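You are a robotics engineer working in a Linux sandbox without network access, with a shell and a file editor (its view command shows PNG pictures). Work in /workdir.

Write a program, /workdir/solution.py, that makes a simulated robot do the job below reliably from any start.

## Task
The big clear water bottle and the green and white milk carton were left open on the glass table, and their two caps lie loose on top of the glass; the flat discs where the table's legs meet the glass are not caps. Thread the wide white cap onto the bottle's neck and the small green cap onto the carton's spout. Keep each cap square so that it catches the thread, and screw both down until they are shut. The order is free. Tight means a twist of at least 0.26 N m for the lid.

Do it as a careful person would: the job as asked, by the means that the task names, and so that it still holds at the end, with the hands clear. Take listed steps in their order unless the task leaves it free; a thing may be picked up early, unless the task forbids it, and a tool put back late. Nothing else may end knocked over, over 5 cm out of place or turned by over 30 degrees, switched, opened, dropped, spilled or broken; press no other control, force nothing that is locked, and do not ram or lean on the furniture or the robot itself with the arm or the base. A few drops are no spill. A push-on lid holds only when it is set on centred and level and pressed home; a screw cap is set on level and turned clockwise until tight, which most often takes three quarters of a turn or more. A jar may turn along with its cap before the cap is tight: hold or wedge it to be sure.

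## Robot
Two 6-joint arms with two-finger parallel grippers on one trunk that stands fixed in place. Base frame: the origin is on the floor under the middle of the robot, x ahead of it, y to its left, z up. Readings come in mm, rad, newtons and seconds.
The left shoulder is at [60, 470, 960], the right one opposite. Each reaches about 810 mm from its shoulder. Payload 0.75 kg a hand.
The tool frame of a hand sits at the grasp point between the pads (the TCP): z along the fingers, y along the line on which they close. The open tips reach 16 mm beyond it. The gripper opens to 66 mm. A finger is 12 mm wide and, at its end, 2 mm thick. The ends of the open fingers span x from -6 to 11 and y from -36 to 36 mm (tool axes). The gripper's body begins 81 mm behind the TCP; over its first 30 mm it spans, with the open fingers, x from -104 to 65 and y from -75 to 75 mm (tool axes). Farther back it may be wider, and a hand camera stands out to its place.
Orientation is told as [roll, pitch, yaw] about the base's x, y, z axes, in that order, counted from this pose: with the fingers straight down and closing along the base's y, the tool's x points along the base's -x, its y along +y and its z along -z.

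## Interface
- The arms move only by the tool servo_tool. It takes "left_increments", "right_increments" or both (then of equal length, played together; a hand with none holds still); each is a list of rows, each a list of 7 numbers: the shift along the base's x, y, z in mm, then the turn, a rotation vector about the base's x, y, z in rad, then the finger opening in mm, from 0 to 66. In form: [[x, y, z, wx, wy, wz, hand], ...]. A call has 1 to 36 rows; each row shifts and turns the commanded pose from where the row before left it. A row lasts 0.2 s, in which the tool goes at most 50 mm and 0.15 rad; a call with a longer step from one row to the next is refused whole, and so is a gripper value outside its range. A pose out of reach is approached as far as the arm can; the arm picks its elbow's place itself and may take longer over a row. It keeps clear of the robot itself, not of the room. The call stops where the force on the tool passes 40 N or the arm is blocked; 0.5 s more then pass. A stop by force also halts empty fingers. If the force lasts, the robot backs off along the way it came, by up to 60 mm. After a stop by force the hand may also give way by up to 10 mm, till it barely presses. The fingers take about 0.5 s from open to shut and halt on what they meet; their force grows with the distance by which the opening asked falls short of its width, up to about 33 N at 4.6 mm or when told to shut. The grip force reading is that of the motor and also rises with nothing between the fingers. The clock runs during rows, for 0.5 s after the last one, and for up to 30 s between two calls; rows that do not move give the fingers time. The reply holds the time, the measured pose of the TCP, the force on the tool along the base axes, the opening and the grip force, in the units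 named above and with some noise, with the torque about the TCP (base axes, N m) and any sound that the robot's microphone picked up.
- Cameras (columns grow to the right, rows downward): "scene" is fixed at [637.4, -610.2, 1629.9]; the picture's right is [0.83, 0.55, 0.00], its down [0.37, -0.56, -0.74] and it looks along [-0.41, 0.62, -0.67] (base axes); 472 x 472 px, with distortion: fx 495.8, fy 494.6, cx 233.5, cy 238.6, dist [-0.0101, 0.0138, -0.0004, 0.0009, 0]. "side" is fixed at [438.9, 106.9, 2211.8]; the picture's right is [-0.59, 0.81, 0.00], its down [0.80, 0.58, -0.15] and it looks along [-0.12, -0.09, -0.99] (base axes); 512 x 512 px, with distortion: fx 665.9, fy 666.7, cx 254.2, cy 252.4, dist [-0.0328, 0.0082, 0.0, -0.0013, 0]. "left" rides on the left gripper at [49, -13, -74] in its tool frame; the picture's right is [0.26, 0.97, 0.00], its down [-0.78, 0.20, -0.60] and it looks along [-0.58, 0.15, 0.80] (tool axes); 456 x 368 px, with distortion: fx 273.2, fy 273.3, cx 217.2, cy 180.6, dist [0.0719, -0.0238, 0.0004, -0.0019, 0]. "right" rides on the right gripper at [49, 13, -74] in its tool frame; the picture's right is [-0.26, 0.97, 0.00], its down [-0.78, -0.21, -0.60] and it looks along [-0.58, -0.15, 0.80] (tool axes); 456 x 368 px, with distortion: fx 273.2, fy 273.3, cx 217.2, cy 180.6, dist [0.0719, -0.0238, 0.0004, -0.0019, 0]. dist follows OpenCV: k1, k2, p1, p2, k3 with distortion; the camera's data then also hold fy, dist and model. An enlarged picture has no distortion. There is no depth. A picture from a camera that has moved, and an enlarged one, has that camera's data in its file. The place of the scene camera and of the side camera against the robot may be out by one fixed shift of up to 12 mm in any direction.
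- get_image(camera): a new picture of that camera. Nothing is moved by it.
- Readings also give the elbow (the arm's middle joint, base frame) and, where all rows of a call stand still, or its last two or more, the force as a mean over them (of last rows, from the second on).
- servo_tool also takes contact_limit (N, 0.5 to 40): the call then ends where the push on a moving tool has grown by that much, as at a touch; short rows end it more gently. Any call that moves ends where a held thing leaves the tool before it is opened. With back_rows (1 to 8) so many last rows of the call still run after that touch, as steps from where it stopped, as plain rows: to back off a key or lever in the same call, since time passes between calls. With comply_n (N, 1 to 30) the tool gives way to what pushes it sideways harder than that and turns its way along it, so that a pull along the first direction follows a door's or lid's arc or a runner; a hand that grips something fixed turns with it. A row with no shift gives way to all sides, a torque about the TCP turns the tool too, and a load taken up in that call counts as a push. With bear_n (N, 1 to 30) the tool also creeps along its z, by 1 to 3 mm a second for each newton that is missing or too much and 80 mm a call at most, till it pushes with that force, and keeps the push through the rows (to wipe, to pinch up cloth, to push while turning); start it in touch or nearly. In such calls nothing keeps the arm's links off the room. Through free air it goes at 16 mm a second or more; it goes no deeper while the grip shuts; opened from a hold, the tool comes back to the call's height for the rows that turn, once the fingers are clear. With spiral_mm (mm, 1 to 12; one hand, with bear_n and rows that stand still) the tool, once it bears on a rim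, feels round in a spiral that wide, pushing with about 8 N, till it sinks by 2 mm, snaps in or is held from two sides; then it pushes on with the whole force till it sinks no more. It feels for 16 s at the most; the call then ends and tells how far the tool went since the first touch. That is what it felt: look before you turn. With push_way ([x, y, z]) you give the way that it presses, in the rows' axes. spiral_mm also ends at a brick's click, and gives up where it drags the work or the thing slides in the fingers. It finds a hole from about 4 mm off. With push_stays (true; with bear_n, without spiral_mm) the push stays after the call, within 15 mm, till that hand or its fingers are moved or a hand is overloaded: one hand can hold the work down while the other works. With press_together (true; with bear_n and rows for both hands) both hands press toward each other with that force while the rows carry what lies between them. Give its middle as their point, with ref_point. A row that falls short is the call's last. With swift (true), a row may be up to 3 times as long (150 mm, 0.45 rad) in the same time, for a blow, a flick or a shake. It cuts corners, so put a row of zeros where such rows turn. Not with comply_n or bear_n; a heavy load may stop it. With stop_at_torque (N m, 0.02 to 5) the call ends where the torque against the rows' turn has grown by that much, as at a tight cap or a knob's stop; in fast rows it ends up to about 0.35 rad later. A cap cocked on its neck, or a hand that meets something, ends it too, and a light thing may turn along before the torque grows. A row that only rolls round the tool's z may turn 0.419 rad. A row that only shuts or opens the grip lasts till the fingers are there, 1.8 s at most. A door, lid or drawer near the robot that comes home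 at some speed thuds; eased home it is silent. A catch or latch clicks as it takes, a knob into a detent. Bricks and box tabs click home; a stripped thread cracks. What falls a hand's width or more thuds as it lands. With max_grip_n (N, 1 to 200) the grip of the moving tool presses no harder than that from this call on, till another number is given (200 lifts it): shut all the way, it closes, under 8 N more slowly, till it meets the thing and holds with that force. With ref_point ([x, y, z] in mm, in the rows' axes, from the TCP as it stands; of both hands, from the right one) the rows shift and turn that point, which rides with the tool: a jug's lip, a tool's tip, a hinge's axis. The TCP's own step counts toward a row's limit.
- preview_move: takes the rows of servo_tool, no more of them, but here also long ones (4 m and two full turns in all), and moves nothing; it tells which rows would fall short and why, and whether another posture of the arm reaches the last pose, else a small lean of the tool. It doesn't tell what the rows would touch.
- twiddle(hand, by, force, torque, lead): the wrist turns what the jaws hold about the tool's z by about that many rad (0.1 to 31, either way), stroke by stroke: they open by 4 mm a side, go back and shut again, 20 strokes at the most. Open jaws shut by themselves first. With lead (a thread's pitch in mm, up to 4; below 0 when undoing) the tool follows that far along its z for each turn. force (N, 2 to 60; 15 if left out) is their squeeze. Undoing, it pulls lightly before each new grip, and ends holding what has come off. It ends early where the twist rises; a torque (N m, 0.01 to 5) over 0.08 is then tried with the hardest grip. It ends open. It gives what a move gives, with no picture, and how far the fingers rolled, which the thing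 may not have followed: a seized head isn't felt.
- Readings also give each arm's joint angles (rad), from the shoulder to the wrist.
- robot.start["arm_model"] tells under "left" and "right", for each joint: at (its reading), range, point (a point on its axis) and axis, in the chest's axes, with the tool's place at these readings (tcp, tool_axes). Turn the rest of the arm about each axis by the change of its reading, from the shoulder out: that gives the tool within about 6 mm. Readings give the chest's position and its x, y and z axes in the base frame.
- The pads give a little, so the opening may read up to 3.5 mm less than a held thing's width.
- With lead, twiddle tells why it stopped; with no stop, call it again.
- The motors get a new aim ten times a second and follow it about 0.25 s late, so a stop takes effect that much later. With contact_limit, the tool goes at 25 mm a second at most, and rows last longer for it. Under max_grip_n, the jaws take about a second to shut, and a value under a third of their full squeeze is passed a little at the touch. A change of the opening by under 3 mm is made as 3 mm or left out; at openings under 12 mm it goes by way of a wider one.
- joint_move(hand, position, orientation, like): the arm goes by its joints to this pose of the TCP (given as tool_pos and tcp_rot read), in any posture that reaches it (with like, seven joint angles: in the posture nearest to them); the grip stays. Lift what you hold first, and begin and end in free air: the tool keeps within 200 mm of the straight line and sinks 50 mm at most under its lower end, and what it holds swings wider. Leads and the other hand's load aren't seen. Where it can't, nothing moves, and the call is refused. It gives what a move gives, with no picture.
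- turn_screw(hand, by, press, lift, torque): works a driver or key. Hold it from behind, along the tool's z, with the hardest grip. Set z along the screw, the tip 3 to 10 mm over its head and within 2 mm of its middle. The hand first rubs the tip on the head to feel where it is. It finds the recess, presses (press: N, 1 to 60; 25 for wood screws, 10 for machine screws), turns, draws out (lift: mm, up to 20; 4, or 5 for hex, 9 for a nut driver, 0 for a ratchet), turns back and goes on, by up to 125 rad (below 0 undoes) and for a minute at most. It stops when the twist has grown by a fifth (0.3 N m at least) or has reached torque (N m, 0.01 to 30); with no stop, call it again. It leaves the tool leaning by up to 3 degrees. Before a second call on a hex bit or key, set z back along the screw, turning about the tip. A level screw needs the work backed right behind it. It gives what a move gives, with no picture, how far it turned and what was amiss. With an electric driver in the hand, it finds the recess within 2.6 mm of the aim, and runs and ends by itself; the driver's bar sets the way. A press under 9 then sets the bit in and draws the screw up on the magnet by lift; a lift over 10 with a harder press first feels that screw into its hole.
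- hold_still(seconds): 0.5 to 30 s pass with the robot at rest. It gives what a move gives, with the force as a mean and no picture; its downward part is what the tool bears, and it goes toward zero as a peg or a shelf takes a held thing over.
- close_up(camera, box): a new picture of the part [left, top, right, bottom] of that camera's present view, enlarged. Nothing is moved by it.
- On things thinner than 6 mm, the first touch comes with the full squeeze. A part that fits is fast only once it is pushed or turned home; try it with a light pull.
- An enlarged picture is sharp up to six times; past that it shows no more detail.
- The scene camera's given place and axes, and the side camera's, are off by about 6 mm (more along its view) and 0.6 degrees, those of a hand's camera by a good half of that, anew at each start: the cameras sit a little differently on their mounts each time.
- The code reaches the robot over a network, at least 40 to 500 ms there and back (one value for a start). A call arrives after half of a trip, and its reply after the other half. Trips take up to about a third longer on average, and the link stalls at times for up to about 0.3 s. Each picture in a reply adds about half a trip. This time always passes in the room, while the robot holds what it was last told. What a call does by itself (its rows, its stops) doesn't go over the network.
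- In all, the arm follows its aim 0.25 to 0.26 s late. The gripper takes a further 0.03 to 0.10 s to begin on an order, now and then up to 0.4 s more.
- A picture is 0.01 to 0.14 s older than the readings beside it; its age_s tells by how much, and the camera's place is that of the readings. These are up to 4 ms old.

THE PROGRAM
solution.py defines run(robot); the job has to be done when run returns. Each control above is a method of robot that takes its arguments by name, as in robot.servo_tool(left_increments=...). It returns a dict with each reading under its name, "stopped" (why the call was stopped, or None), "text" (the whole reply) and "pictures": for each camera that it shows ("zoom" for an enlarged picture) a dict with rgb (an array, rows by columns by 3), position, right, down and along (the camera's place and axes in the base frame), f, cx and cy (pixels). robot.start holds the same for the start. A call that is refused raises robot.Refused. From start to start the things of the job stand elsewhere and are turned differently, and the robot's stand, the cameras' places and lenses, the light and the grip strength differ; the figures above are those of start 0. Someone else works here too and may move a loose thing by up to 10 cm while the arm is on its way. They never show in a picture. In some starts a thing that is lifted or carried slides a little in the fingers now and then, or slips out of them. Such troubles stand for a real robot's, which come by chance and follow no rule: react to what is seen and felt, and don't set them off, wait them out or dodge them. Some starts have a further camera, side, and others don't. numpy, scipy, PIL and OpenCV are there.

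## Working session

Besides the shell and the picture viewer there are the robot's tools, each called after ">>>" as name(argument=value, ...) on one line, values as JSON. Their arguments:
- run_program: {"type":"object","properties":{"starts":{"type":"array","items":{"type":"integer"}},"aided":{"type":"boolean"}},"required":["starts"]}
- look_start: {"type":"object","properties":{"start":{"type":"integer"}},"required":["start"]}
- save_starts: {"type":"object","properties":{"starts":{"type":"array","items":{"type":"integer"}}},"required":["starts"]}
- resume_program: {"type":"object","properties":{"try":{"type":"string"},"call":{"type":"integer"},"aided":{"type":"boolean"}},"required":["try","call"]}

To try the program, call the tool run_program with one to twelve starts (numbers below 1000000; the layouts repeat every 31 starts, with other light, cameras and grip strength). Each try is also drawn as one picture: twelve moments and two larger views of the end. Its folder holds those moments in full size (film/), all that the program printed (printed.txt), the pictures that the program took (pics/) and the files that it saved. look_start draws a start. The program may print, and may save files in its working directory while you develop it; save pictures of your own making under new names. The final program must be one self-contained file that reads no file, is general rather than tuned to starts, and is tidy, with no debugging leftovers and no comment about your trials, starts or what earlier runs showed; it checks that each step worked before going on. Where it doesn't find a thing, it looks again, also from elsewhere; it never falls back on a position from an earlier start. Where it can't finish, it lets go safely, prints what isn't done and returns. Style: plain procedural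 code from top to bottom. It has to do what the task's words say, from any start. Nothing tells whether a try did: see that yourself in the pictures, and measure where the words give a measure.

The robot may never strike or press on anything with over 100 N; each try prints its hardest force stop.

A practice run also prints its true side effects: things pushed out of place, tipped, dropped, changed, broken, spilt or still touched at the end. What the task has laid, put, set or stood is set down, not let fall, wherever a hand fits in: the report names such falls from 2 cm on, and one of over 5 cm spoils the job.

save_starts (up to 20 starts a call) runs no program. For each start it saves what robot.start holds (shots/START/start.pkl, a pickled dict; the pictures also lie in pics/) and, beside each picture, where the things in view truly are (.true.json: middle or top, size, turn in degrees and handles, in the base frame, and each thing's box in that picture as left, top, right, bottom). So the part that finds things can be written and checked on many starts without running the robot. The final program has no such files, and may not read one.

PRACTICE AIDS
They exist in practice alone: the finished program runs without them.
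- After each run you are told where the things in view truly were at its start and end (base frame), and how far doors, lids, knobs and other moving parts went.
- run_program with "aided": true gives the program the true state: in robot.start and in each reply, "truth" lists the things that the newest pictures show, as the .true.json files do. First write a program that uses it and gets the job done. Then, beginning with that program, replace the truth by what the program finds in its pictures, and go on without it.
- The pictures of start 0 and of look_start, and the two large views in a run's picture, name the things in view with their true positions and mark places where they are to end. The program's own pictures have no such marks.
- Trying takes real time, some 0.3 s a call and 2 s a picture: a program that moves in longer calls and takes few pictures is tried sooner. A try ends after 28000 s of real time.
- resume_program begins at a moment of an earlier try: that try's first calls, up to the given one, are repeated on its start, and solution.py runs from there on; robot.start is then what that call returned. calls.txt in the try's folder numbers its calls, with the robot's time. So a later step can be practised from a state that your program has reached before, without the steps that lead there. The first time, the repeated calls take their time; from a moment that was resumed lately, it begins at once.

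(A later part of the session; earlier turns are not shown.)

```bash
cd /workdir && sed -n 1,420p solution.py
```

```text
"""Screw the green cap onto the milk carton and the white cap onto the water bottle.

Lengths are in mm and angles in rad, in the base frame. A round thing's place is the middle of its top.
The hand cameras find the things, and also show how the arms truly lie against their readings.
"""
from contextlib import suppress

import cv2
import numpy as np
from scipy.spatial.transform import Rotation

DEG = np.pi / 180
UP = np.array([0.0, 0.0, 1.0])
FINGERS_DOWN = np.diag([-1.0, 1.0, -1.0])
TABLE = 750.0
TABLE_CORNER, CELL, CELLS = np.array([180.0, -400.0]), 2.0, (252, 420)

# The arm: waist, shoulder, elbow, forearm, wrist and roll; at zero it points straight up.
# A joint sticks till its command leads by its play, which takes its friction (N m); no step under the finest is asked of it.
JOINT_AXES = np.eye(3)[[2, 1, 1, 2, 1, 2]]
LOWEST = np.array([-2.0, -1.2, 0.55, -2.9, 0.35, -2.9])
HIGHEST = np.array([2.0, 1.35, 2.6, 2.9, 2.12, 2.9])
PLAY = np.array([2.8, 23.0, 7.0, 2.0, 2.0, 4.0]) / 1000
SAG = np.array([0.0, 24.0, 7.0, 0.0, 0.0, 0.0]) / 1000
FRICTION = np.array([0.7, 3.45, 2.2, 0.13, 0.42, 0.08])
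REST_TORQUE = np.array([0.0, 0.8, 0.2, 0.0, 0.0, 0.0])
FINEST = np.array([0.3, 0.6, 0.6, 1.0, 1.0, 2.0]) / 1000
FINEST_PRESSING = np.array([0.3, 6.0, 3.0, 1.0, 1.0, 2.0]) / 1000
PRESSING_WAY = np.array([0.0, 0.9, 0.0, 0.0, 0.0, 0.0])
ERROR_SPREAD = np.r_[np.array([1.2, 0.4, 0.4, 2.5, 2.0, 2.5]) * DEG, [0.3 * DEG] * 3, [3.5] * 3]
WIDE_OPEN = 66.0
FINGERTIPS = 16.0

# Balls (x, y, z, radius in the tool frame) that cover the gripper's body and one shut finger.
HAND_BALLS = np.array([(0, y, -103, 26) for y in (-52, -18, 18, 52)] + [(48, y, -88, 24) for y in (-16, 16)]
                      + [(-88, 0, -115, 30), (-50, 0, -115, 28), (0, 0, -135, 42), (0, 0, -170, 38), (0, 0, -200, 38)])
FINGER_BALLS = np.array([(0, 1, 10, 6), (2, 6, -12, 11), (3, 12, -35, 17), (3, 16, -60, 22)])
FINGER_CORNERS = np.array([(x, y, 17) for x in (-7, 7) for y in (0, 3)] + [(x, y, -52) for x in (-18, 25) for y in (0, 35)])
DECK_FRONT, DECK_TOP = 205.0, 833.0
ABOVE_CAPS = 1010.0
PARKED = np.array([240.0, 0.0, 200.0])

# Poses of the left hand (x, y, z, lean and roll in degrees) that overlook the table; the right one mirrors them.
LOOKOUTS = [(260, 90, 1300, 40, -140), (290, 150, 1340, 50, -150), (410, 330, 1310, 55, 150),
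            (240, 440, 1330, 40, 160), (270, 420, 1350, 50, -160)]

# Views of a neck, in degrees: the hand's least lean, its azimuth from the arm's, and its roll.
STUDIES = [(0, 0, 130), (35, 25, 60), (0, 0, -130), (35, -25, -30), (0, 0, 0)]

# An outline is that of a stack of circles (radius, height), across which a colour measure falls (1) or rises (-1).
WHITE_CAP = {"outlines": [([(22.7, -28.1), (22.7, -1.1), (21.4, 0.0)], "white", 1)], "height": TABLE + 28.2, "bright": True}
GREEN_CAP = {"outlines": [([(13.55, -11.8), (12.85, -1.7), (11.7, 0.0)], "green", 1)], "height": TABLE + 11.3}
COLLAR = {"outlines": [([(22.75, -2.0), (22.75, -0.4)], "white", 1), ([(19.8, 0.0)], "white", -1)], "height": TABLE + 260.6}
SPOUT = {"outlines": [([(16.15, -10.1)], "white", 1), ([(16.15, -10.1)], "green", -1), ([(9.4, 0.0)], "white", -1)],
         "height": TABLE + 232.7}
CAPPED_SPOUT = {"outlines": GREEN_CAP["outlines"] + [([(16.15, -14.6)], "white", 1)],
                "height": TABLE + 237.0, "visible": 0.7}
CAPPED_BOTTLE = {"outlines": WHITE_CAP["outlines"] + [([(22.75, -34.0), (22.7, -1.1), (21.4, 0.0)], "white", 1)],
                 "height": TABLE + 292.5, "reversed": 0.6}

# body: upright prisms (half side of a square, rounding, top) that cover the vessel.
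# rim: the mouth's height over the neck's mark. sink: how far the cap drops over the mouth before it is turned.
# tip: how far the cap is tipped to hook it over the mouth. pinch: where along the tool's z the cap is held.
# tip_gap: how far the fingertips stay above the cap's foot. rise: how much higher they take it on the neck.
# touch: the force (N) with which the fingertips rest on the glass when they take the loose cap.
# shut_twist: the twist (N m) at the thread's end. hardest_at: the turn under strain from which the press is hardest.
# boxy: the vessel's top is square. light: one hand may lift the vessel by its cap.
CARTON = {"name": "the green cap on the carton", "cap": GREEN_CAP, "neck": SPOUT, "capped": CAPPED_SPOUT,
          "cap_height": 11.8, "cap_width": 26.0, "body": [(30, 6, 978), (0, 16, 992)],
          "rim": 0.0, "sink": 5.5, "tip": 26 * DEG, "opening": 45.0, "pinch": 11.0, "tip_gap": 3.0, "rise": 1.0,
          "touch": 3.5, "shut_twist": 0.29, "hardest_at": 18 * DEG, "boxy": True, "light": True}
BOTTLE = {"name": "the white cap on the bottle", "cap": WHITE_CAP, "neck": COLLAR, "capped": CAPPED_BOTTLE,
          "cap_height": 28.5, "cap_width": 45.0, "body": [(0, 75, 955), (0, 58, 975), (0, 42, 995), (0, 24, 1046)],
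          "rim": 28.0, "sink": 23.0, "tip": 18 * DEG, "opening": WIDE_OPEN, "pinch": 3.0, "tip_gap": 4.0, "rise": 0.0,
          "touch": 0.0, "shut_twist": 0.52, "hardest_at": 56 * DEG, "boxy": False, "light": False}
BOX_TOP = TABLE + 221.0
MAP_STEPS = np.arange(-55, 55.1, 0.5)

# The way of a cap's foot onto the mouth: how far toward its low side, how high over the mouth, and which share of its tip.
HOOK = [(4.0, 10.0, 1.0), (4.0, 3.0, 1.0), (-3.5, 2.5, 1.0), (-3.5, -1.5, 0.7), (-3.0, -4.5, 0.35), (-2.0, -7.5, 0.0)]

# Tries at setting a cap on: the offset from the measured mouth, and how far short of its full depth it may stay.
SEATINGS = [((0, 0, 0), 2.5), ((0, 0, 0), 3.0), ((0, 2, 0), 3.5), ((0, -2, 0), 3.5), ((0, 0, -1.5), 5.0)]
ATTEMPTS = 4

# The thread: its whole turn, the part that runs freely, the turn by which it holds, and how far the cap sinks along it.
THREAD, FREE_RUN, CAUGHT = 270 * DEG, 240 * DEG, 70 * DEG
THREAD_DEPTH = 3.0
TIGHT = 0.26
GRIP_GIVE = 5 * DEG
TEST_LIFT = 18.0

# Downward pushes (N) on a cap; the hard ones keep the vessel from turning along on the glass.
EASED, LIGHT_PRESS, HARD_PRESS, HARDEST_PRESS = 2.0, 6.0, 22.0, 27.0

# The elbow's bend and the reach at which the arm still moves finely, and how far a vessel may be brought nearer.
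EASY_ELBOW, EASY_REACH, LONGEST_SHIFT = 1.0, 490.0, 25.0
BACK_OFF = 45.0

# Where in the tool frame a thing is well seen, how well the heights are known, and the colour steps of a clear edge.
IN_SIGHT = np.array([8.0, 0.0, 95.0])
HEIGHT_SPREAD = 2.0
FAR_EDGE, NEAR_EDGE = 0.06, 0.2


class Trouble(Exception):
    """A step did not work; the text tells which."""


# ---------------------------------------------------------------- geometry and kinematics

def rotation(vector):
    return cv2.Rodrigues(np.asarray(vector, float))[0]


def turn_between(start, end):
    """The rotation vector that turns one pose into the other."""
    return Rotation.from_matrix(end[:3, :3] @ start[:3, :3].T).as_rotvec()


def wrapped(angle, period=2 * np.pi):
    return (angle + period / 2) % period - period / 2


def pose(position, matrix):
    result = np.eye(4)
    result[:3, :3], result[:3, 3] = matrix, position
    return result


def carried(frame, points):
    """Points given in a frame, in the axes that the frame itself is given in."""
    return np.asarray(points, float) @ frame[:3, :3].T + frame[:3, 3]


def shifted(frame, shift):
    return pose(frame[:3, 3] + shift, frame[:3, :3])


def tool_pose(position, azimuth, lean, roll=0.0):
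    """The tool with its fingers leaning from straight down toward the azimuth."""
    return pose(position, rotation(UP * azimuth) @ rotation([0, -lean, 0]) @ FINGERS_DOWN @ rotation(UP * roll))


def bearing(arm, place):
    """The azimuth from the arm's shoulder to a place."""
    return np.arctan2(place[1] - arm["shoulder"][1], place[0] - arm["shoulder"][0])


def forward(arm, angles):
    """The tool's pose and the axes and places of the joints at these joint angles."""
    place, turn, axes, places = arm["shoulder"], np.eye(3), [], []
    for axis, angle, length in zip(JOINT_AXES, angles, arm["links"]):
        axes.append(turn @ axis)
        places.append(place)
        turn = turn @ rotation(axis * angle)
        place = place + length * turn[:, 2]
    return pose(place, turn), np.array(axes), np.array(places)


def inverse(arm, tool):
    """The joint angles that give this pose; out of reach, the elbow comes out straight."""
    _, upper, fore, _, hand, _ = arm["links"]
    wrist = tool[:3, 3] - hand * tool[:3, 2] - arm["shoulder"]
    elbow = np.arccos(np.clip((wrist @ wrist - upper ** 2 - fore ** 2) / (2 * upper * fore), -1, 1))
    waist = np.arctan2(wrist[1], wrist[0])
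    shoulder = np.arctan2(np.hypot(*wrist[:2]), wrist[2]) - np.arctan2(fore * np.sin(elbow), upper + fore * np.cos(elbow))
    rest = (rotation(UP * waist) @ rotation([0, shoulder + elbow, 0])).T @ tool[:3, :3]
    return np.array([waist, shoulder, elbow, np.arctan2(rest[1, 2], rest[0, 2]),
                     np.arccos(np.clip(rest[2, 2], -1, 1)), np.arctan2(rest[2, 1], -rest[2, 0])])


def make_arm(start, name):
    model = start["arm_model"][name]
    points = np.array([model["point"][1], model["point"][3], model["point"][5], model["tcp"]])
    upper, fore, hand = np.linalg.norm(np.diff(points, axis=0), axis=1)
    arm = {
        "name": name,
        "side": 1 if name == "left" else -1,
        "shoulder": points[0] + start["chest position"],
        "links": [0, upper, fore, 0, hand, 0],
        "error": np.zeros(len(ERROR_SPREAD)),
        "opening": WIDE_OPEN,
        "press": 0.0,
        "held": None,
        "views": [],
        "marks": [],
    }
    take_readings(arm, start)
    arm["mount"] = np.linalg.inv(forward(arm, arm["angles"])[0]) @ camera_pose(start["pictures"][name])
    arm["lens"] = make_view(start["pictures"][name], arm)
    return arm


def take_readings(arm, reply):
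    """Note the joint angles, the grip, and from the motors' torques how far each joint trails its command."""
    name = arm["name"]
    turn = Rotation.from_euler("xyz", reply[name + "_tcp_rot"]).as_matrix()
    arm["angles"] = inverse(arm, pose(reply[name + "_tool_pos"], turn @ FINGERS_DOWN))
    for key in ("width", "grasp_force", "force", "moment"):
        arm[key] = np.array(reply[f"{name}_{key}"])
    _, axes, places = forward(arm, arm["angles"])
    friction = arm["force"] - UP * arm["press"]
    torques = np.r_[np.cross(axes[:3], places[4] - places[:3]) @ friction / 1000, axes[3:] @ arm["moment"]]
    arm["lag"] = PLAY * (REST_TORQUE - torques) / FRICTION + pressing_lag(arm, arm["angles"], arm["press"])


def pressing_lag(arm, angles, press):
    """How far the joints' commands must lead for the tool to press straight down with this force."""
    tool, axes, places = forward(arm, angles)
    return PLAY / FRICTION * -np.cross(axes, tool[:3, 3] - places)[:, 2] * press / 1000


def camera_pose(picture):
    axes = np.array([picture["right"], picture["down"], picture["along"]]).T
    return pose(picture["position"], Rotation.from_matrix(axes).as_matrix())


def true_tool(arm, angles=None):
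    """Where the tool truly is at these joint readings, or at the present ones."""
    return forward(arm, (arm["angles"] if angles is None else angles) + arm["error"][:6])[0]


def true_camera(arm, angles):
    return true_tool(arm, angles) @ pose(arm["error"][9:], rotation(arm["error"][6:9])) @ arm["mount"]


def readings_at(arm, tool):
    """What the joints read when the tool truly has this pose."""
    return inverse(arm, tool) - arm["error"][:6]


# ---------------------------------------------------------------- pictures

def project(view, points):
    """Pixels of points in the base frame; points behind the camera go far outside the picture."""
    local = (np.asarray(points, float) - view["pose"][:3, 3]) @ view["pose"][:3, :3]
    depth = np.maximum(local[..., 2], 1e-3)
    x, y = local[..., 0] / depth, local[..., 1] / depth
    k1, k2, p1, p2, _ = view["dist"]
    square = np.minimum(x * x + y * y, 1.5)
    radial = 1 + k1 * square + k2 * square ** 2
    x, y = x * (radial + 2 * p1 * y + 2 * p2 * x) + p2 * square, y * (radial + 2 * p2 * x + 2 * p1 * y) + p1 * square
    return np.clip(np.stack([view["cx"] + view["f"] * x, view["cy"] + view["fy"] * y], -1), -1e4, 1e4)


def rays(view, pixels):
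    """Unit rays through pixels, in the camera's axes."""
    lens = np.array([[view["f"], 0, view["cx"]], [0, view["fy"], view["cy"]], [0, 0, 1]])
    flat = cv2.undistortPoints(np.asarray(pixels, float).reshape(-1, 1, 2), lens, view["dist"]).reshape(-1, 2)
    result = np.c_[flat, np.ones(len(flat))]
    return result / np.linalg.norm(result, axis=1)[:, None]


def along_ray(view, point, height):
    """Where the ray from the camera through a point meets this height."""
    camera = view["pose"][:3, 3]
    return camera + (point - camera) * (height - camera[2]) / (point[2] - camera[2])


def sample(image, pixels, outside=np.nan):
    pixels = np.asarray(pixels, np.float32)
    return cv2.remap(image, pixels[..., 0], pixels[..., 1], cv2.INTER_LINEAR,
                     borderMode=cv2.BORDER_CONSTANT, borderValue=outside)


def make_view(picture, arm):
    """A hand camera's picture with its best known pose, its colour measures and the part that fingers and cap leave free."""
    view = {key: picture[key] for key in ("rgb", "f", "cx", "cy")}
    view["fy"] = picture.get("fy", picture["f"])
    view["dist"] = np.array(picture.get("dist", np.zeros(5)), float)
    view["angles"], view["pose"] = arm["angles"], true_camera(arm, arm["angles"])
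    rgb = cv2.GaussianBlur(picture["rgb"].astype(np.float32), (0, 0), 0.7)
    view["white"] = np.log(rgb.min(2) + 12)
    view["green"] = np.log(rgb[..., 1] + 12) - np.log((rgb[..., 0] + rgb[..., 2]) / 2 + 12)
    view["free"] = np.ones(rgb.shape[:2], np.float32)
    tool, held = true_tool(arm), arm["held"]
    in_the_way = [carried(tool, (FINGER_CORNERS + [0, arm["width"] / 2, 0]) * [1, side, 1]) for side in (1, -1)]
    if held:
        circles = [(radius + 2, height) for radius, height in held["shape"]["outlines"][0][0]]
        in_the_way.append(outline(view, carried(tool, held["centre"]), tool[:3, :3] @ held["axis"], circles)[0])
    for corners in in_the_way:
        cv2.fillConvexPoly(view["free"], cv2.convexHull(project(view, corners).astype(np.int32)), 0.0)
    return view


def straight_edges(view):
    """For each straight edge, the normal of the plane through it and the camera, and its length in pixels."""
    grey = np.log(view["rgb"].astype(np.float32).mean(2) + 8)
    grey = np.clip(128 + 250 * (grey - cv2.GaussianBlur(grey, (0, 0), 12)), 0, 255).astype(np.uint8)
    found = cv2.createLineSegmentDetector(cv2.LSD_REFINE_STD, 0.8, 0.6, 1.5).detect(grey)[0]
    if found is None:
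        return np.zeros((0, 3)), np.zeros(0)
    ends = found.reshape(-1, 2, 2)
    length = np.linalg.norm(ends[:, 0] - ends[:, 1], axis=1)
    free = cv2.erode(view["free"], np.ones((25, 25)))
    normals = np.cross(rays(view, ends[:, 0]), rays(view, ends[:, 1]))
    keep = (length > 16) & (sample(free, ends.mean(1)[None], 0.0)[0] > 0.5)
    return normals[keep] / np.linalg.norm(normals[keep], axis=1)[:, None], length[keep]


def outline(view, centre, axis, circles, count=90):
    """Points along the outline of a stack of circles, and the outward directions there in the picture."""
    across = np.cross(axis, [0.0, 1.0, 0.0])
    across /= np.linalg.norm(across)
    turn = np.linspace(0, 2 * np.pi, 120, endpoint=False)[:, None]
    ring = np.cos(turn) * across + np.sin(turn) * np.cross(axis, across)
    points = np.vstack([centre + radius * ring + height * axis for radius, height in circles])
    pixels = project(view, points)
    order = cv2.convexHull(pixels.astype(np.float32), returnPoints=False).ravel()
    order = np.r_[order, order[0]]
    steps = np.diff(pixels[order], axis=0)
    along = np.r_[0, np.cumsum(np.linalg.norm(steps, axis=1))]
    places = (np.arange(count) + 0.5) / count * along[-1]
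    spots = np.stack([np.interp(places, along, points[order, k]) for k in range(3)], 1)
    tangent = steps[np.clip(np.searchsorted(along, places) - 1, 0, len(steps) - 1)]
    return spots, tangent[:, ::-1] * [1, -1] / (np.linalg.norm(tangent, axis=1)[:, None] + 1e-9)


def radius_of(shape):
    return max(radius for circles, _, _ in shape["outlines"] for radius, _ in circles)


def pixel_scale(view, point):
    """Pixels for each mm at this point."""
    return view["f"] / max((point - view["pose"][:3, 3]) @ view["pose"][:3, 2], 20.0)


def edge_directions(view, measure, blur, clear_step):
    """The picture of the ways in which a colour measure falls off, of length near one where it does so by a clear step."""
    image = cv2.GaussianBlur(view[measure], (0, 0), blur)
    fall = -np.dstack([cv2.Sobel(image, cv2.CV_32F, *way) for way in ((1, 0), (0, 1))]) * np.float32(blur / 3)
    return fall / np.sqrt((fall ** 2).sum(2) + clear_step ** 2)[..., None] * view["free"][..., None]


def outline_scores(view, shape, middle, offsets, axis, directions):
    """How well the picture's edges follow the shape's outlines at each of these small offsets from the middle."""
    shifts = project(view, middle + offsets) - project(view, middle)
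    total = 0.0
    for circles, measure, sign in shape["outlines"]:
        points, normals = outline(view, middle, axis, circles, 36)
        fall = sample(directions[measure], project(view, points) + shifts[:, None], 0.0)
        agreement = sign * (fall[..., 0] * normals[:, 0] + fall[..., 1] * normals[:, 1])
        total = total + (agreement ** 2 * np.maximum(agreement, -shape.get("reversed", -0.3) * agreement)).mean(1)
    return total / len(shape["outlines"])


def square_grid(steps, first, second):
    return (steps[:, None, None] * first + steps[None, :, None] * second).reshape(-1, 3)


def search_near(view, shape, guess, span, rise, axis=UP, normal=UP):
    """Where the shape best matches the picture, within `span` mm of the guess and `rise` mm of it along the normal."""
    blur = max(0.6 * pixel_scale(view, guess), 0.8)
    directions = {measure: edge_directions(view, measure, blur, NEAR_EDGE) for _, measure, _ in shape["outlines"]}
    ray = (guess - view["pose"][:3, 3]) / np.linalg.norm(guess - view["pose"][:3, 3])
    offsets = square_grid(np.arange(-span, span + 0.1, 0.7), *view["pose"][:3, :2].T)
    middles = guess + np.linspace(-span, span, 11)[:, None] * ray
    scores = np.array([outline_scores(view, shape, middle, offsets, axis, directions) for middle in middles])
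    shifts = middles[:, None] + offsets - guess
    scores *= 1 - 0.06 * (shifts ** 2).sum(2) / span ** 2
    scores[np.abs(shifts @ normal) > rise] = -np.inf
    return guess + shifts[np.unravel_index(scores.argmax(), scores.shape)]


def table_scores(view, shape, height):
    """How well the shape matches the picture at this height over each cell of the table."""
    directions = {measure: edge_directions(view, measure, 0.8, FAR_EDGE) for _, measure, _ in shape["outlines"]}
    brightness = np.clip(cv2.GaussianBlur(view["white"], (0, 0), 2) - np.median(view["white"]), 0, 1.2)
    offsets, centre = square_grid(CELL * np.arange(-10, 11), *np.eye(3)[:2]), np.array([view["cx"], view["cy"]])
    scores = np.zeros(CELLS, np.float32)
    for row in range(10, CELLS[0], 21):
        for column in range(10, CELLS[1], 21):
            middle = np.r_[TABLE_CORNER + CELL * np.array([row, column]), height]
            if np.all(np.abs(project(view, middle) - centre) < 1.15 * centre):
                block = outline_scores(view, shape, middle, offsets, UP, directions)
                if shape.get("bright"):
                    block = block * sample(brightness, project(view, middle + offsets)[None], 0.0)
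                scores[row - 10:row + 11, column - 10:column + 11] = block.reshape(21, 21)
    return scores


def search_table(views, shape, height):
    """The likely places of the shape at this height, the best first."""
    near = cv2.getStructuringElement(cv2.MORPH_ELLIPSE, (9, 9))
    maps = [cv2.dilate(np.maximum(table_scores(view, shape, height), 0) ** 2, near) for view in views]
    total, found = cv2.GaussianBlur(sum(maps), (0, 0), 1.5), []
    least = 0.6 * total.max()
    while len(found) < 3 and total.max() >= least:
        cell = np.unravel_index(total.argmax(), total.shape)
        found.append(np.r_[TABLE_CORNER + CELL * np.array(cell), height])
        cv2.circle(total, (int(cell[1]), int(cell[0])), 15, 0.0, -1)
    return found


def green_from_above(view, place):
    """The picture's green measure as a map of the carton's top about this place; it is blank where the view is not free."""
    grid = np.r_[place[:2], BOX_TOP] + square_grid(MAP_STEPS, *np.eye(3)[:2])
    pixels = project(view, grid).reshape(len(MAP_STEPS), -1, 2)
    return cv2.GaussianBlur(sample(np.where(view["free"] > 0.5, view["green"], np.nan), pixels), (0, 0), 1.5)


def map_difference(first, second):
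    """How much two green maps differ, at the best of their small shifts against each other."""
    first, second, shifts = np.clip(first, 0, 0.4), np.clip(second, 0, 0.4), range(-10, 11, 2)
    return min(np.nanmean(np.abs(first - np.roll(second, (down, right), (0, 1)))) for down in shifts for right in shifts)


def square_facing(view, place):
    """Which way the sides of the carton's top face, up to quarter turns; None where they are not seen."""
    slope_x, slope_y = np.nan_to_num(np.gradient(green_from_above(view, place)))
    steep = (np.hypot(slope_x, slope_y) / 0.03) ** 4
    weight = steep / (steep + 1) * (np.abs(np.hypot(*np.meshgrid(MAP_STEPS, MAP_STEPS)) - 40) < 14)
    votes = np.histogram(np.arctan2(slope_y, slope_x) % (90 * DEG), 90, (0, 90 * DEG), weights=weight)[0]
    ways = (np.arange(90) + 0.5) * DEG
    votes = np.exp(20 * (np.cos(4 * (ways[:, None] - ways)) - 1)) @ votes
    return ways[votes.argmax()] if votes.max() > 450 else None


def edge_profiles(view, shape, centre, axis, steps, blur):
```

>>> run_program(starts=[21727,22230,22759,23289,23809,24364,24868,25407,25937,26445,26981,27513], aided=false)

```text
start 21727: the program ran to its end; ended at 387 s after 257 calls; force stops 1, the hardest at 40 N; side effects: none; picture: runs/068_start21727/film.png
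truly, at the start (base frame, mm): big water bottle middle [430.0, 0.0, 894.0], turned -90.0 degrees; milk carton middle [444.0, 128.0, 866.0], turned 10.0 degrees; lid middle [310.0, -130.0, 764.0], turned -90.0 degrees; lid middle [290.0, 100.0, 755.0], turned -90.0 degrees
truly, at the end (base frame, mm): big water bottle middle [435.0, 7.0, 894.0], turned -94.0 degrees; milk carton middle [429.0, 154.0, 866.0], turned 8.0 degrees; lid middle [429.0, 154.0, 981.0], turned 97.0 degrees
Done: the green cap on the carton is shut, with a twist of 0.36 N m.
Done: the white cap on the bottle is shut, with a twist of 0.58 N m.

start 22230: the program ran to its end; ended at 475 s after 281 calls; force stops 4, the hardest at 40 N; side effects: none; picture: runs/068_start22230/film.png
truly, at the start (base frame, mm): big water bottle middle [430.0, 0.0, 894.0], turned -90.0 degrees; milk carton middle [467.0, 146.0, 866.0], turned -35.0 degrees; lid middle [310.0, -130.0, 764.0], turned -90.0 degrees; lid middle [290.0, 100.0, 755.0], turned -90.0 degrees
truly, at the end (base frame, mm): big water bottle middle [432.0, 2.0, 894.0], turned -92.0 degrees; milk carton middle [453.0, 160.0, 866.0], turned -35.0 degrees; lid middle [453.0, 160.0, 981.0], turned 110.0 degrees
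Done: the green cap on the carton is shut, with a twist of 0.45 N m.
Done: the white cap on the bottle is shut, with a twist of 0.50 N m.

start 22759: the program ran to its end; ended at 499 s after 312 calls; force stops 0; side effects: none; picture: runs/068_start22759/film.png
truly, at the start (base frame, mm): big water bottle middle [480.0, 0.0, 894.0], turned -90.0 degrees; milk carton middle [331.0, 195.0, 866.0], turned 5.0 degrees; lid middle [340.0, 100.0, 755.0], turned -90.0 degrees
truly, at the end (base frame, mm): big water bottle middle [476.0, 10.0, 894.0], turned -91.0 degrees; milk carton middle [333.0, 190.0, 866.0], turned 4.0 degrees; lid middle [333.0, 190.0, 981.0], turned 84.0 degrees
Done: the green cap on the carton is shut, with a twist of 0.40 N m.
Done: the white cap on the bottle is shut, with a twist of 0.48 N m.

start 23289: the program ran to its end; ended at 338 s after 230 calls; force stops 0; side effects: none; picture: runs/068_start23289/film.png
truly, at the start (base frame, mm): big water bottle middle [430.0, -50.0, 894.0], turned -90.0 degrees; milk carton middle [317.0, 179.0, 866.0], turned 152.0 degrees; lid middle [310.0, -180.0, 764.0], turned -90.0 degrees; lid middle [290.0, 50.0, 755.0], turned -90.0 degrees
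truly, at the end (base frame, mm): big water bottle middle [431.0, -43.0, 894.0], turned -90.0 degrees; milk carton middle [322.0, 173.0, 866.0], turned 149.0 degrees; lid middle [322.0, 173.0, 981.0], turned -107.0 degrees
Done: the green cap on the carton is shut, with a twist of 0.47 N m.
Done: the white cap on the bottle is shut, with a twist of 0.68 N m.

start 23809: the program ran to its end; ended at 363 s after 254 calls; force stops 0; side effects: none; picture: runs/068_start23809/film.png
truly, at the start (base frame, mm): big water bottle middle [430.0, -50.0, 894.0], turned -90.0 degrees; milk carton middle [480.0, 134.0, 866.0], turned 97.0 degrees; lid middle [310.0, -180.0, 764.0], turned -90.0 degrees; lid middle [290.0, 50.0, 755.0], turned -90.0 degrees
truly, at the end (base frame, mm): big water bottle middle [425.0, -48.0, 894.0], turned -91.0 degrees; milk carton middle [459.0, 158.0, 866.0], turned 96.0 degrees; lid middle [459.0, 158.0, 981.0], turned 110.0 degrees
Done: the green cap on the carton is shut, with a twist of 0.45 N m.
Done: the white cap on the bottle is shut, with a twist of 0.61 N m.

start 24364: the program ran to its end; ended at 423 s after 237 calls; force stops 2, the hardest at 40 N; side effects: none; picture: runs/068_start24364/film.png
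truly, at the start (base frame, mm): big water bottle middle [491.0, 150.0, 894.0], turned 160.0 degrees; milk carton middle [332.0, 225.0, 866.0], turned 150.0 degrees; lid middle [290.0, 150.0, 755.0], turned -90.0 degrees
truly, at the end (base frame, mm): big water bottle middle [488.0, 147.0, 894.0], turned 159.0 degrees; milk carton middle [330.0, 221.0, 866.0], turned 147.0 degrees; lid middle [330.0, 221.0, 981.0], turned 76.0 degrees; lid middle [488.0, 147.0, 1027.0], turned 72.0 degrees
Done: the green cap on the carton is shut, with a twist of 0.38 N m.
Done: the white cap on the bottle is shut, with a twist of 0.57 N m.

start 24868: the program ran to its end; ended at 362 s after 214 calls; force stops 0; side effects: none; picture: runs/068_start24868/film.png
truly, at the start (base frame, mm): big water bottle middle [462.0, 80.0, 894.0], turned -178.0 degrees; milk carton middle [436.0, 249.0, 866.0], turned 18.0 degrees; lid middle [290.0, 100.0, 755.0], turned -90.0 degrees
truly, at the end (base frame, mm): big water bottle middle [466.0, 74.0, 894.0], turned 179.0 degrees; milk carton middle [441.0, 248.0, 866.0], turned 18.0 degrees; lid middle [441.0, 248.0, 981.0], turned -159.0 degrees; lid middle [466.0, 74.0, 1027.0], turned 48.0 degrees
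Done: the green cap on the carton is shut, with a twist of 0.32 N m.
Done: the white cap on the bottle is shut, with a twist of 0.71 N m.

start 25407: the program ran to its end; ended at 371 s after 244 calls; force stops 0; side effects: none; picture: runs/068_start25407/film.png
truly, at the start (base frame, mm): big water bottle middle [448.0, 51.0, 894.0], turned 85.0 degrees; milk carton middle [387.0, 217.0, 866.0], turned -148.0 degrees; lid middle [290.0, 50.0, 755.0], turned -90.0 degrees
truly, at the end (base frame, mm): big water bottle middle [456.0, 51.0, 894.0], turned 76.0 degrees; milk carton middle [388.0, 214.0, 866.0], turned -149.0 degrees; lid middle [388.0, 214.0, 981.0], turned -102.0 degrees
Done: the green cap on the carton is shut, with a twist of 0.37 N m.
Done: the white cap on the bottle is shut, with a twist of 0.61 N m.

start 25937: the program ran to its end; ended at 926 s after 682 calls; force stops 0; side effects: none; picture: runs/068_start25937/film.png
truly, at the start (base frame, mm): big water bottle middle [430.0, 0.0, 894.0], turned -90.0 degrees; milk carton middle [407.0, 207.0, 866.0], turned 43.0 degrees; lid middle [310.0, -130.0, 764.0], turned -90.0 degrees; lid middle [290.0, 100.0, 755.0], turned -90.0 degrees
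truly, at the end (base frame, mm): big water bottle middle [428.0, -10.0, 894.0], turned -137.0 degrees; milk carton middle [409.0, 197.0, 866.0], turned 39.0 degrees; lid middle [409.0, 197.0, 981.0], turned 33.0 degrees
Attempt 1 at the green cap on the carton failed: the cap does not get tight
Attempt 1 at the white cap on the bottle failed: the cap does not get tight
Done: the green cap on the carton is shut, with a twist of 0.31 N m.
Done: the white cap on the bottle is shut, with a twist of 0.53 N m.

start 26445: the program ran to its end; ended at 357 s after 215 calls; force stops 0; side effects: none; picture: runs/068_start26445/film.png
truly, at the start (base frame, mm): big water bottle middle [430.0, 50.0, 894.0], turned -90.0 degrees; milk carton middle [383.0, 202.0, 866.0], turned 17.0 degrees; lid middle [290.0, 150.0, 755.0], turned -90.0 degrees
truly, at the end (base frame, mm): big water bottle middle [429.0, 49.0, 894.0], turned -89.0 degrees; milk carton middle [387.0, 197.0, 866.0], turned 16.0 degrees; lid middle [387.0, 197.0, 981.0], turned -122.0 degrees
Done: the green cap on the carton is shut, with a twist of 0.30 N m.
Done: the white cap on the bottle is shut, with a twist of 0.61 N m.

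start 26981: the program ran to its end; ended at 476 s after 323 calls; force stops 0; side effects: none; picture: runs/068_start26981/film.png
truly, at the start (base frame, mm): big water bottle middle [430.0, 0.0, 894.0], turned -90.0 degrees; milk carton middle [382.0, 186.0, 866.0], turned 58.0 degrees; lid middle [310.0, -130.0, 764.0], turned -90.0 degrees; lid middle [290.0, 100.0, 755.0], turned -90.0 degrees
truly, at the end (base frame, mm): big water bottle middle [427.0, -12.0, 894.0], turned -113.0 degrees; milk carton middle [380.0, 187.0, 866.0], turned 56.0 degrees; lid middle [380.0, 187.0, 981.0], turned -73.0 degrees
Done: the green cap on the carton is shut, with a twist of 0.36 N m.
Done: the white cap on the bottle is shut, with a twist of 0.50 N m.

start 27513: the program ran to its end; ended at 369 s after 241 calls; force stops 0; side effects: none; picture: runs/068_start27513/film.png
truly, at the start (base frame, mm): big water bottle middle [430.0, 0.0, 894.0], turned -90.0 degrees; milk carton middle [330.0, 234.0, 866.0], turned 130.0 degrees; lid middle [290.0, 100.0, 755.0], turned -90.0 degrees
truly, at the end (base frame, mm): big water bottle middle [433.0, -3.0, 894.0], turned -87.0 degrees; milk carton middle [335.0, 226.0, 866.0], turned 129.0 degrees; lid middle [335.0, 226.0, 981.0], turned -139.0 degrees
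Done: the green cap on the carton is shut, with a twist of 0.42 N m.
Done: the white cap on the bottle is shut, with a twist of 0.52 N m.
```

```bash
cd /workdir; ls runs/068_start25937 runs/068_start25937/film; cat runs/068_start25937/printed.txt; wc -l runs/068_start25937/calls.txt; head -5 runs/068_start25937/calls.txt
```

```text
runs/068_start25937:
calls.txt
film
film.png
pics
printed.txt
solution.py

runs/068_start25937/film:
00_0s.png
01_44s.png
02_82s.png
03_121s.png
04_169s.png
05_235s.png
06_293s.png
07_412s.png
08_568s.png
09_701s.png
10_825s.png
11_926s.png
Attempt 1 at the green cap on the carton failed: the cap does not get tight
Attempt 1 at the white cap on the bottle failed: the cap does not get tight
Done: the green cap on the carton is shut, with a twist of 0.31 N m.
Done: the white cap on the bottle is shut, with a twist of 0.53 N m.
682 runs/068_start25937/calls.txt
1 4.3 s servo_tool
2 8.2 s servo_tool
3 8.3 s get_image
4 10.6 s servo_tool
5 10.6 s get_image
```

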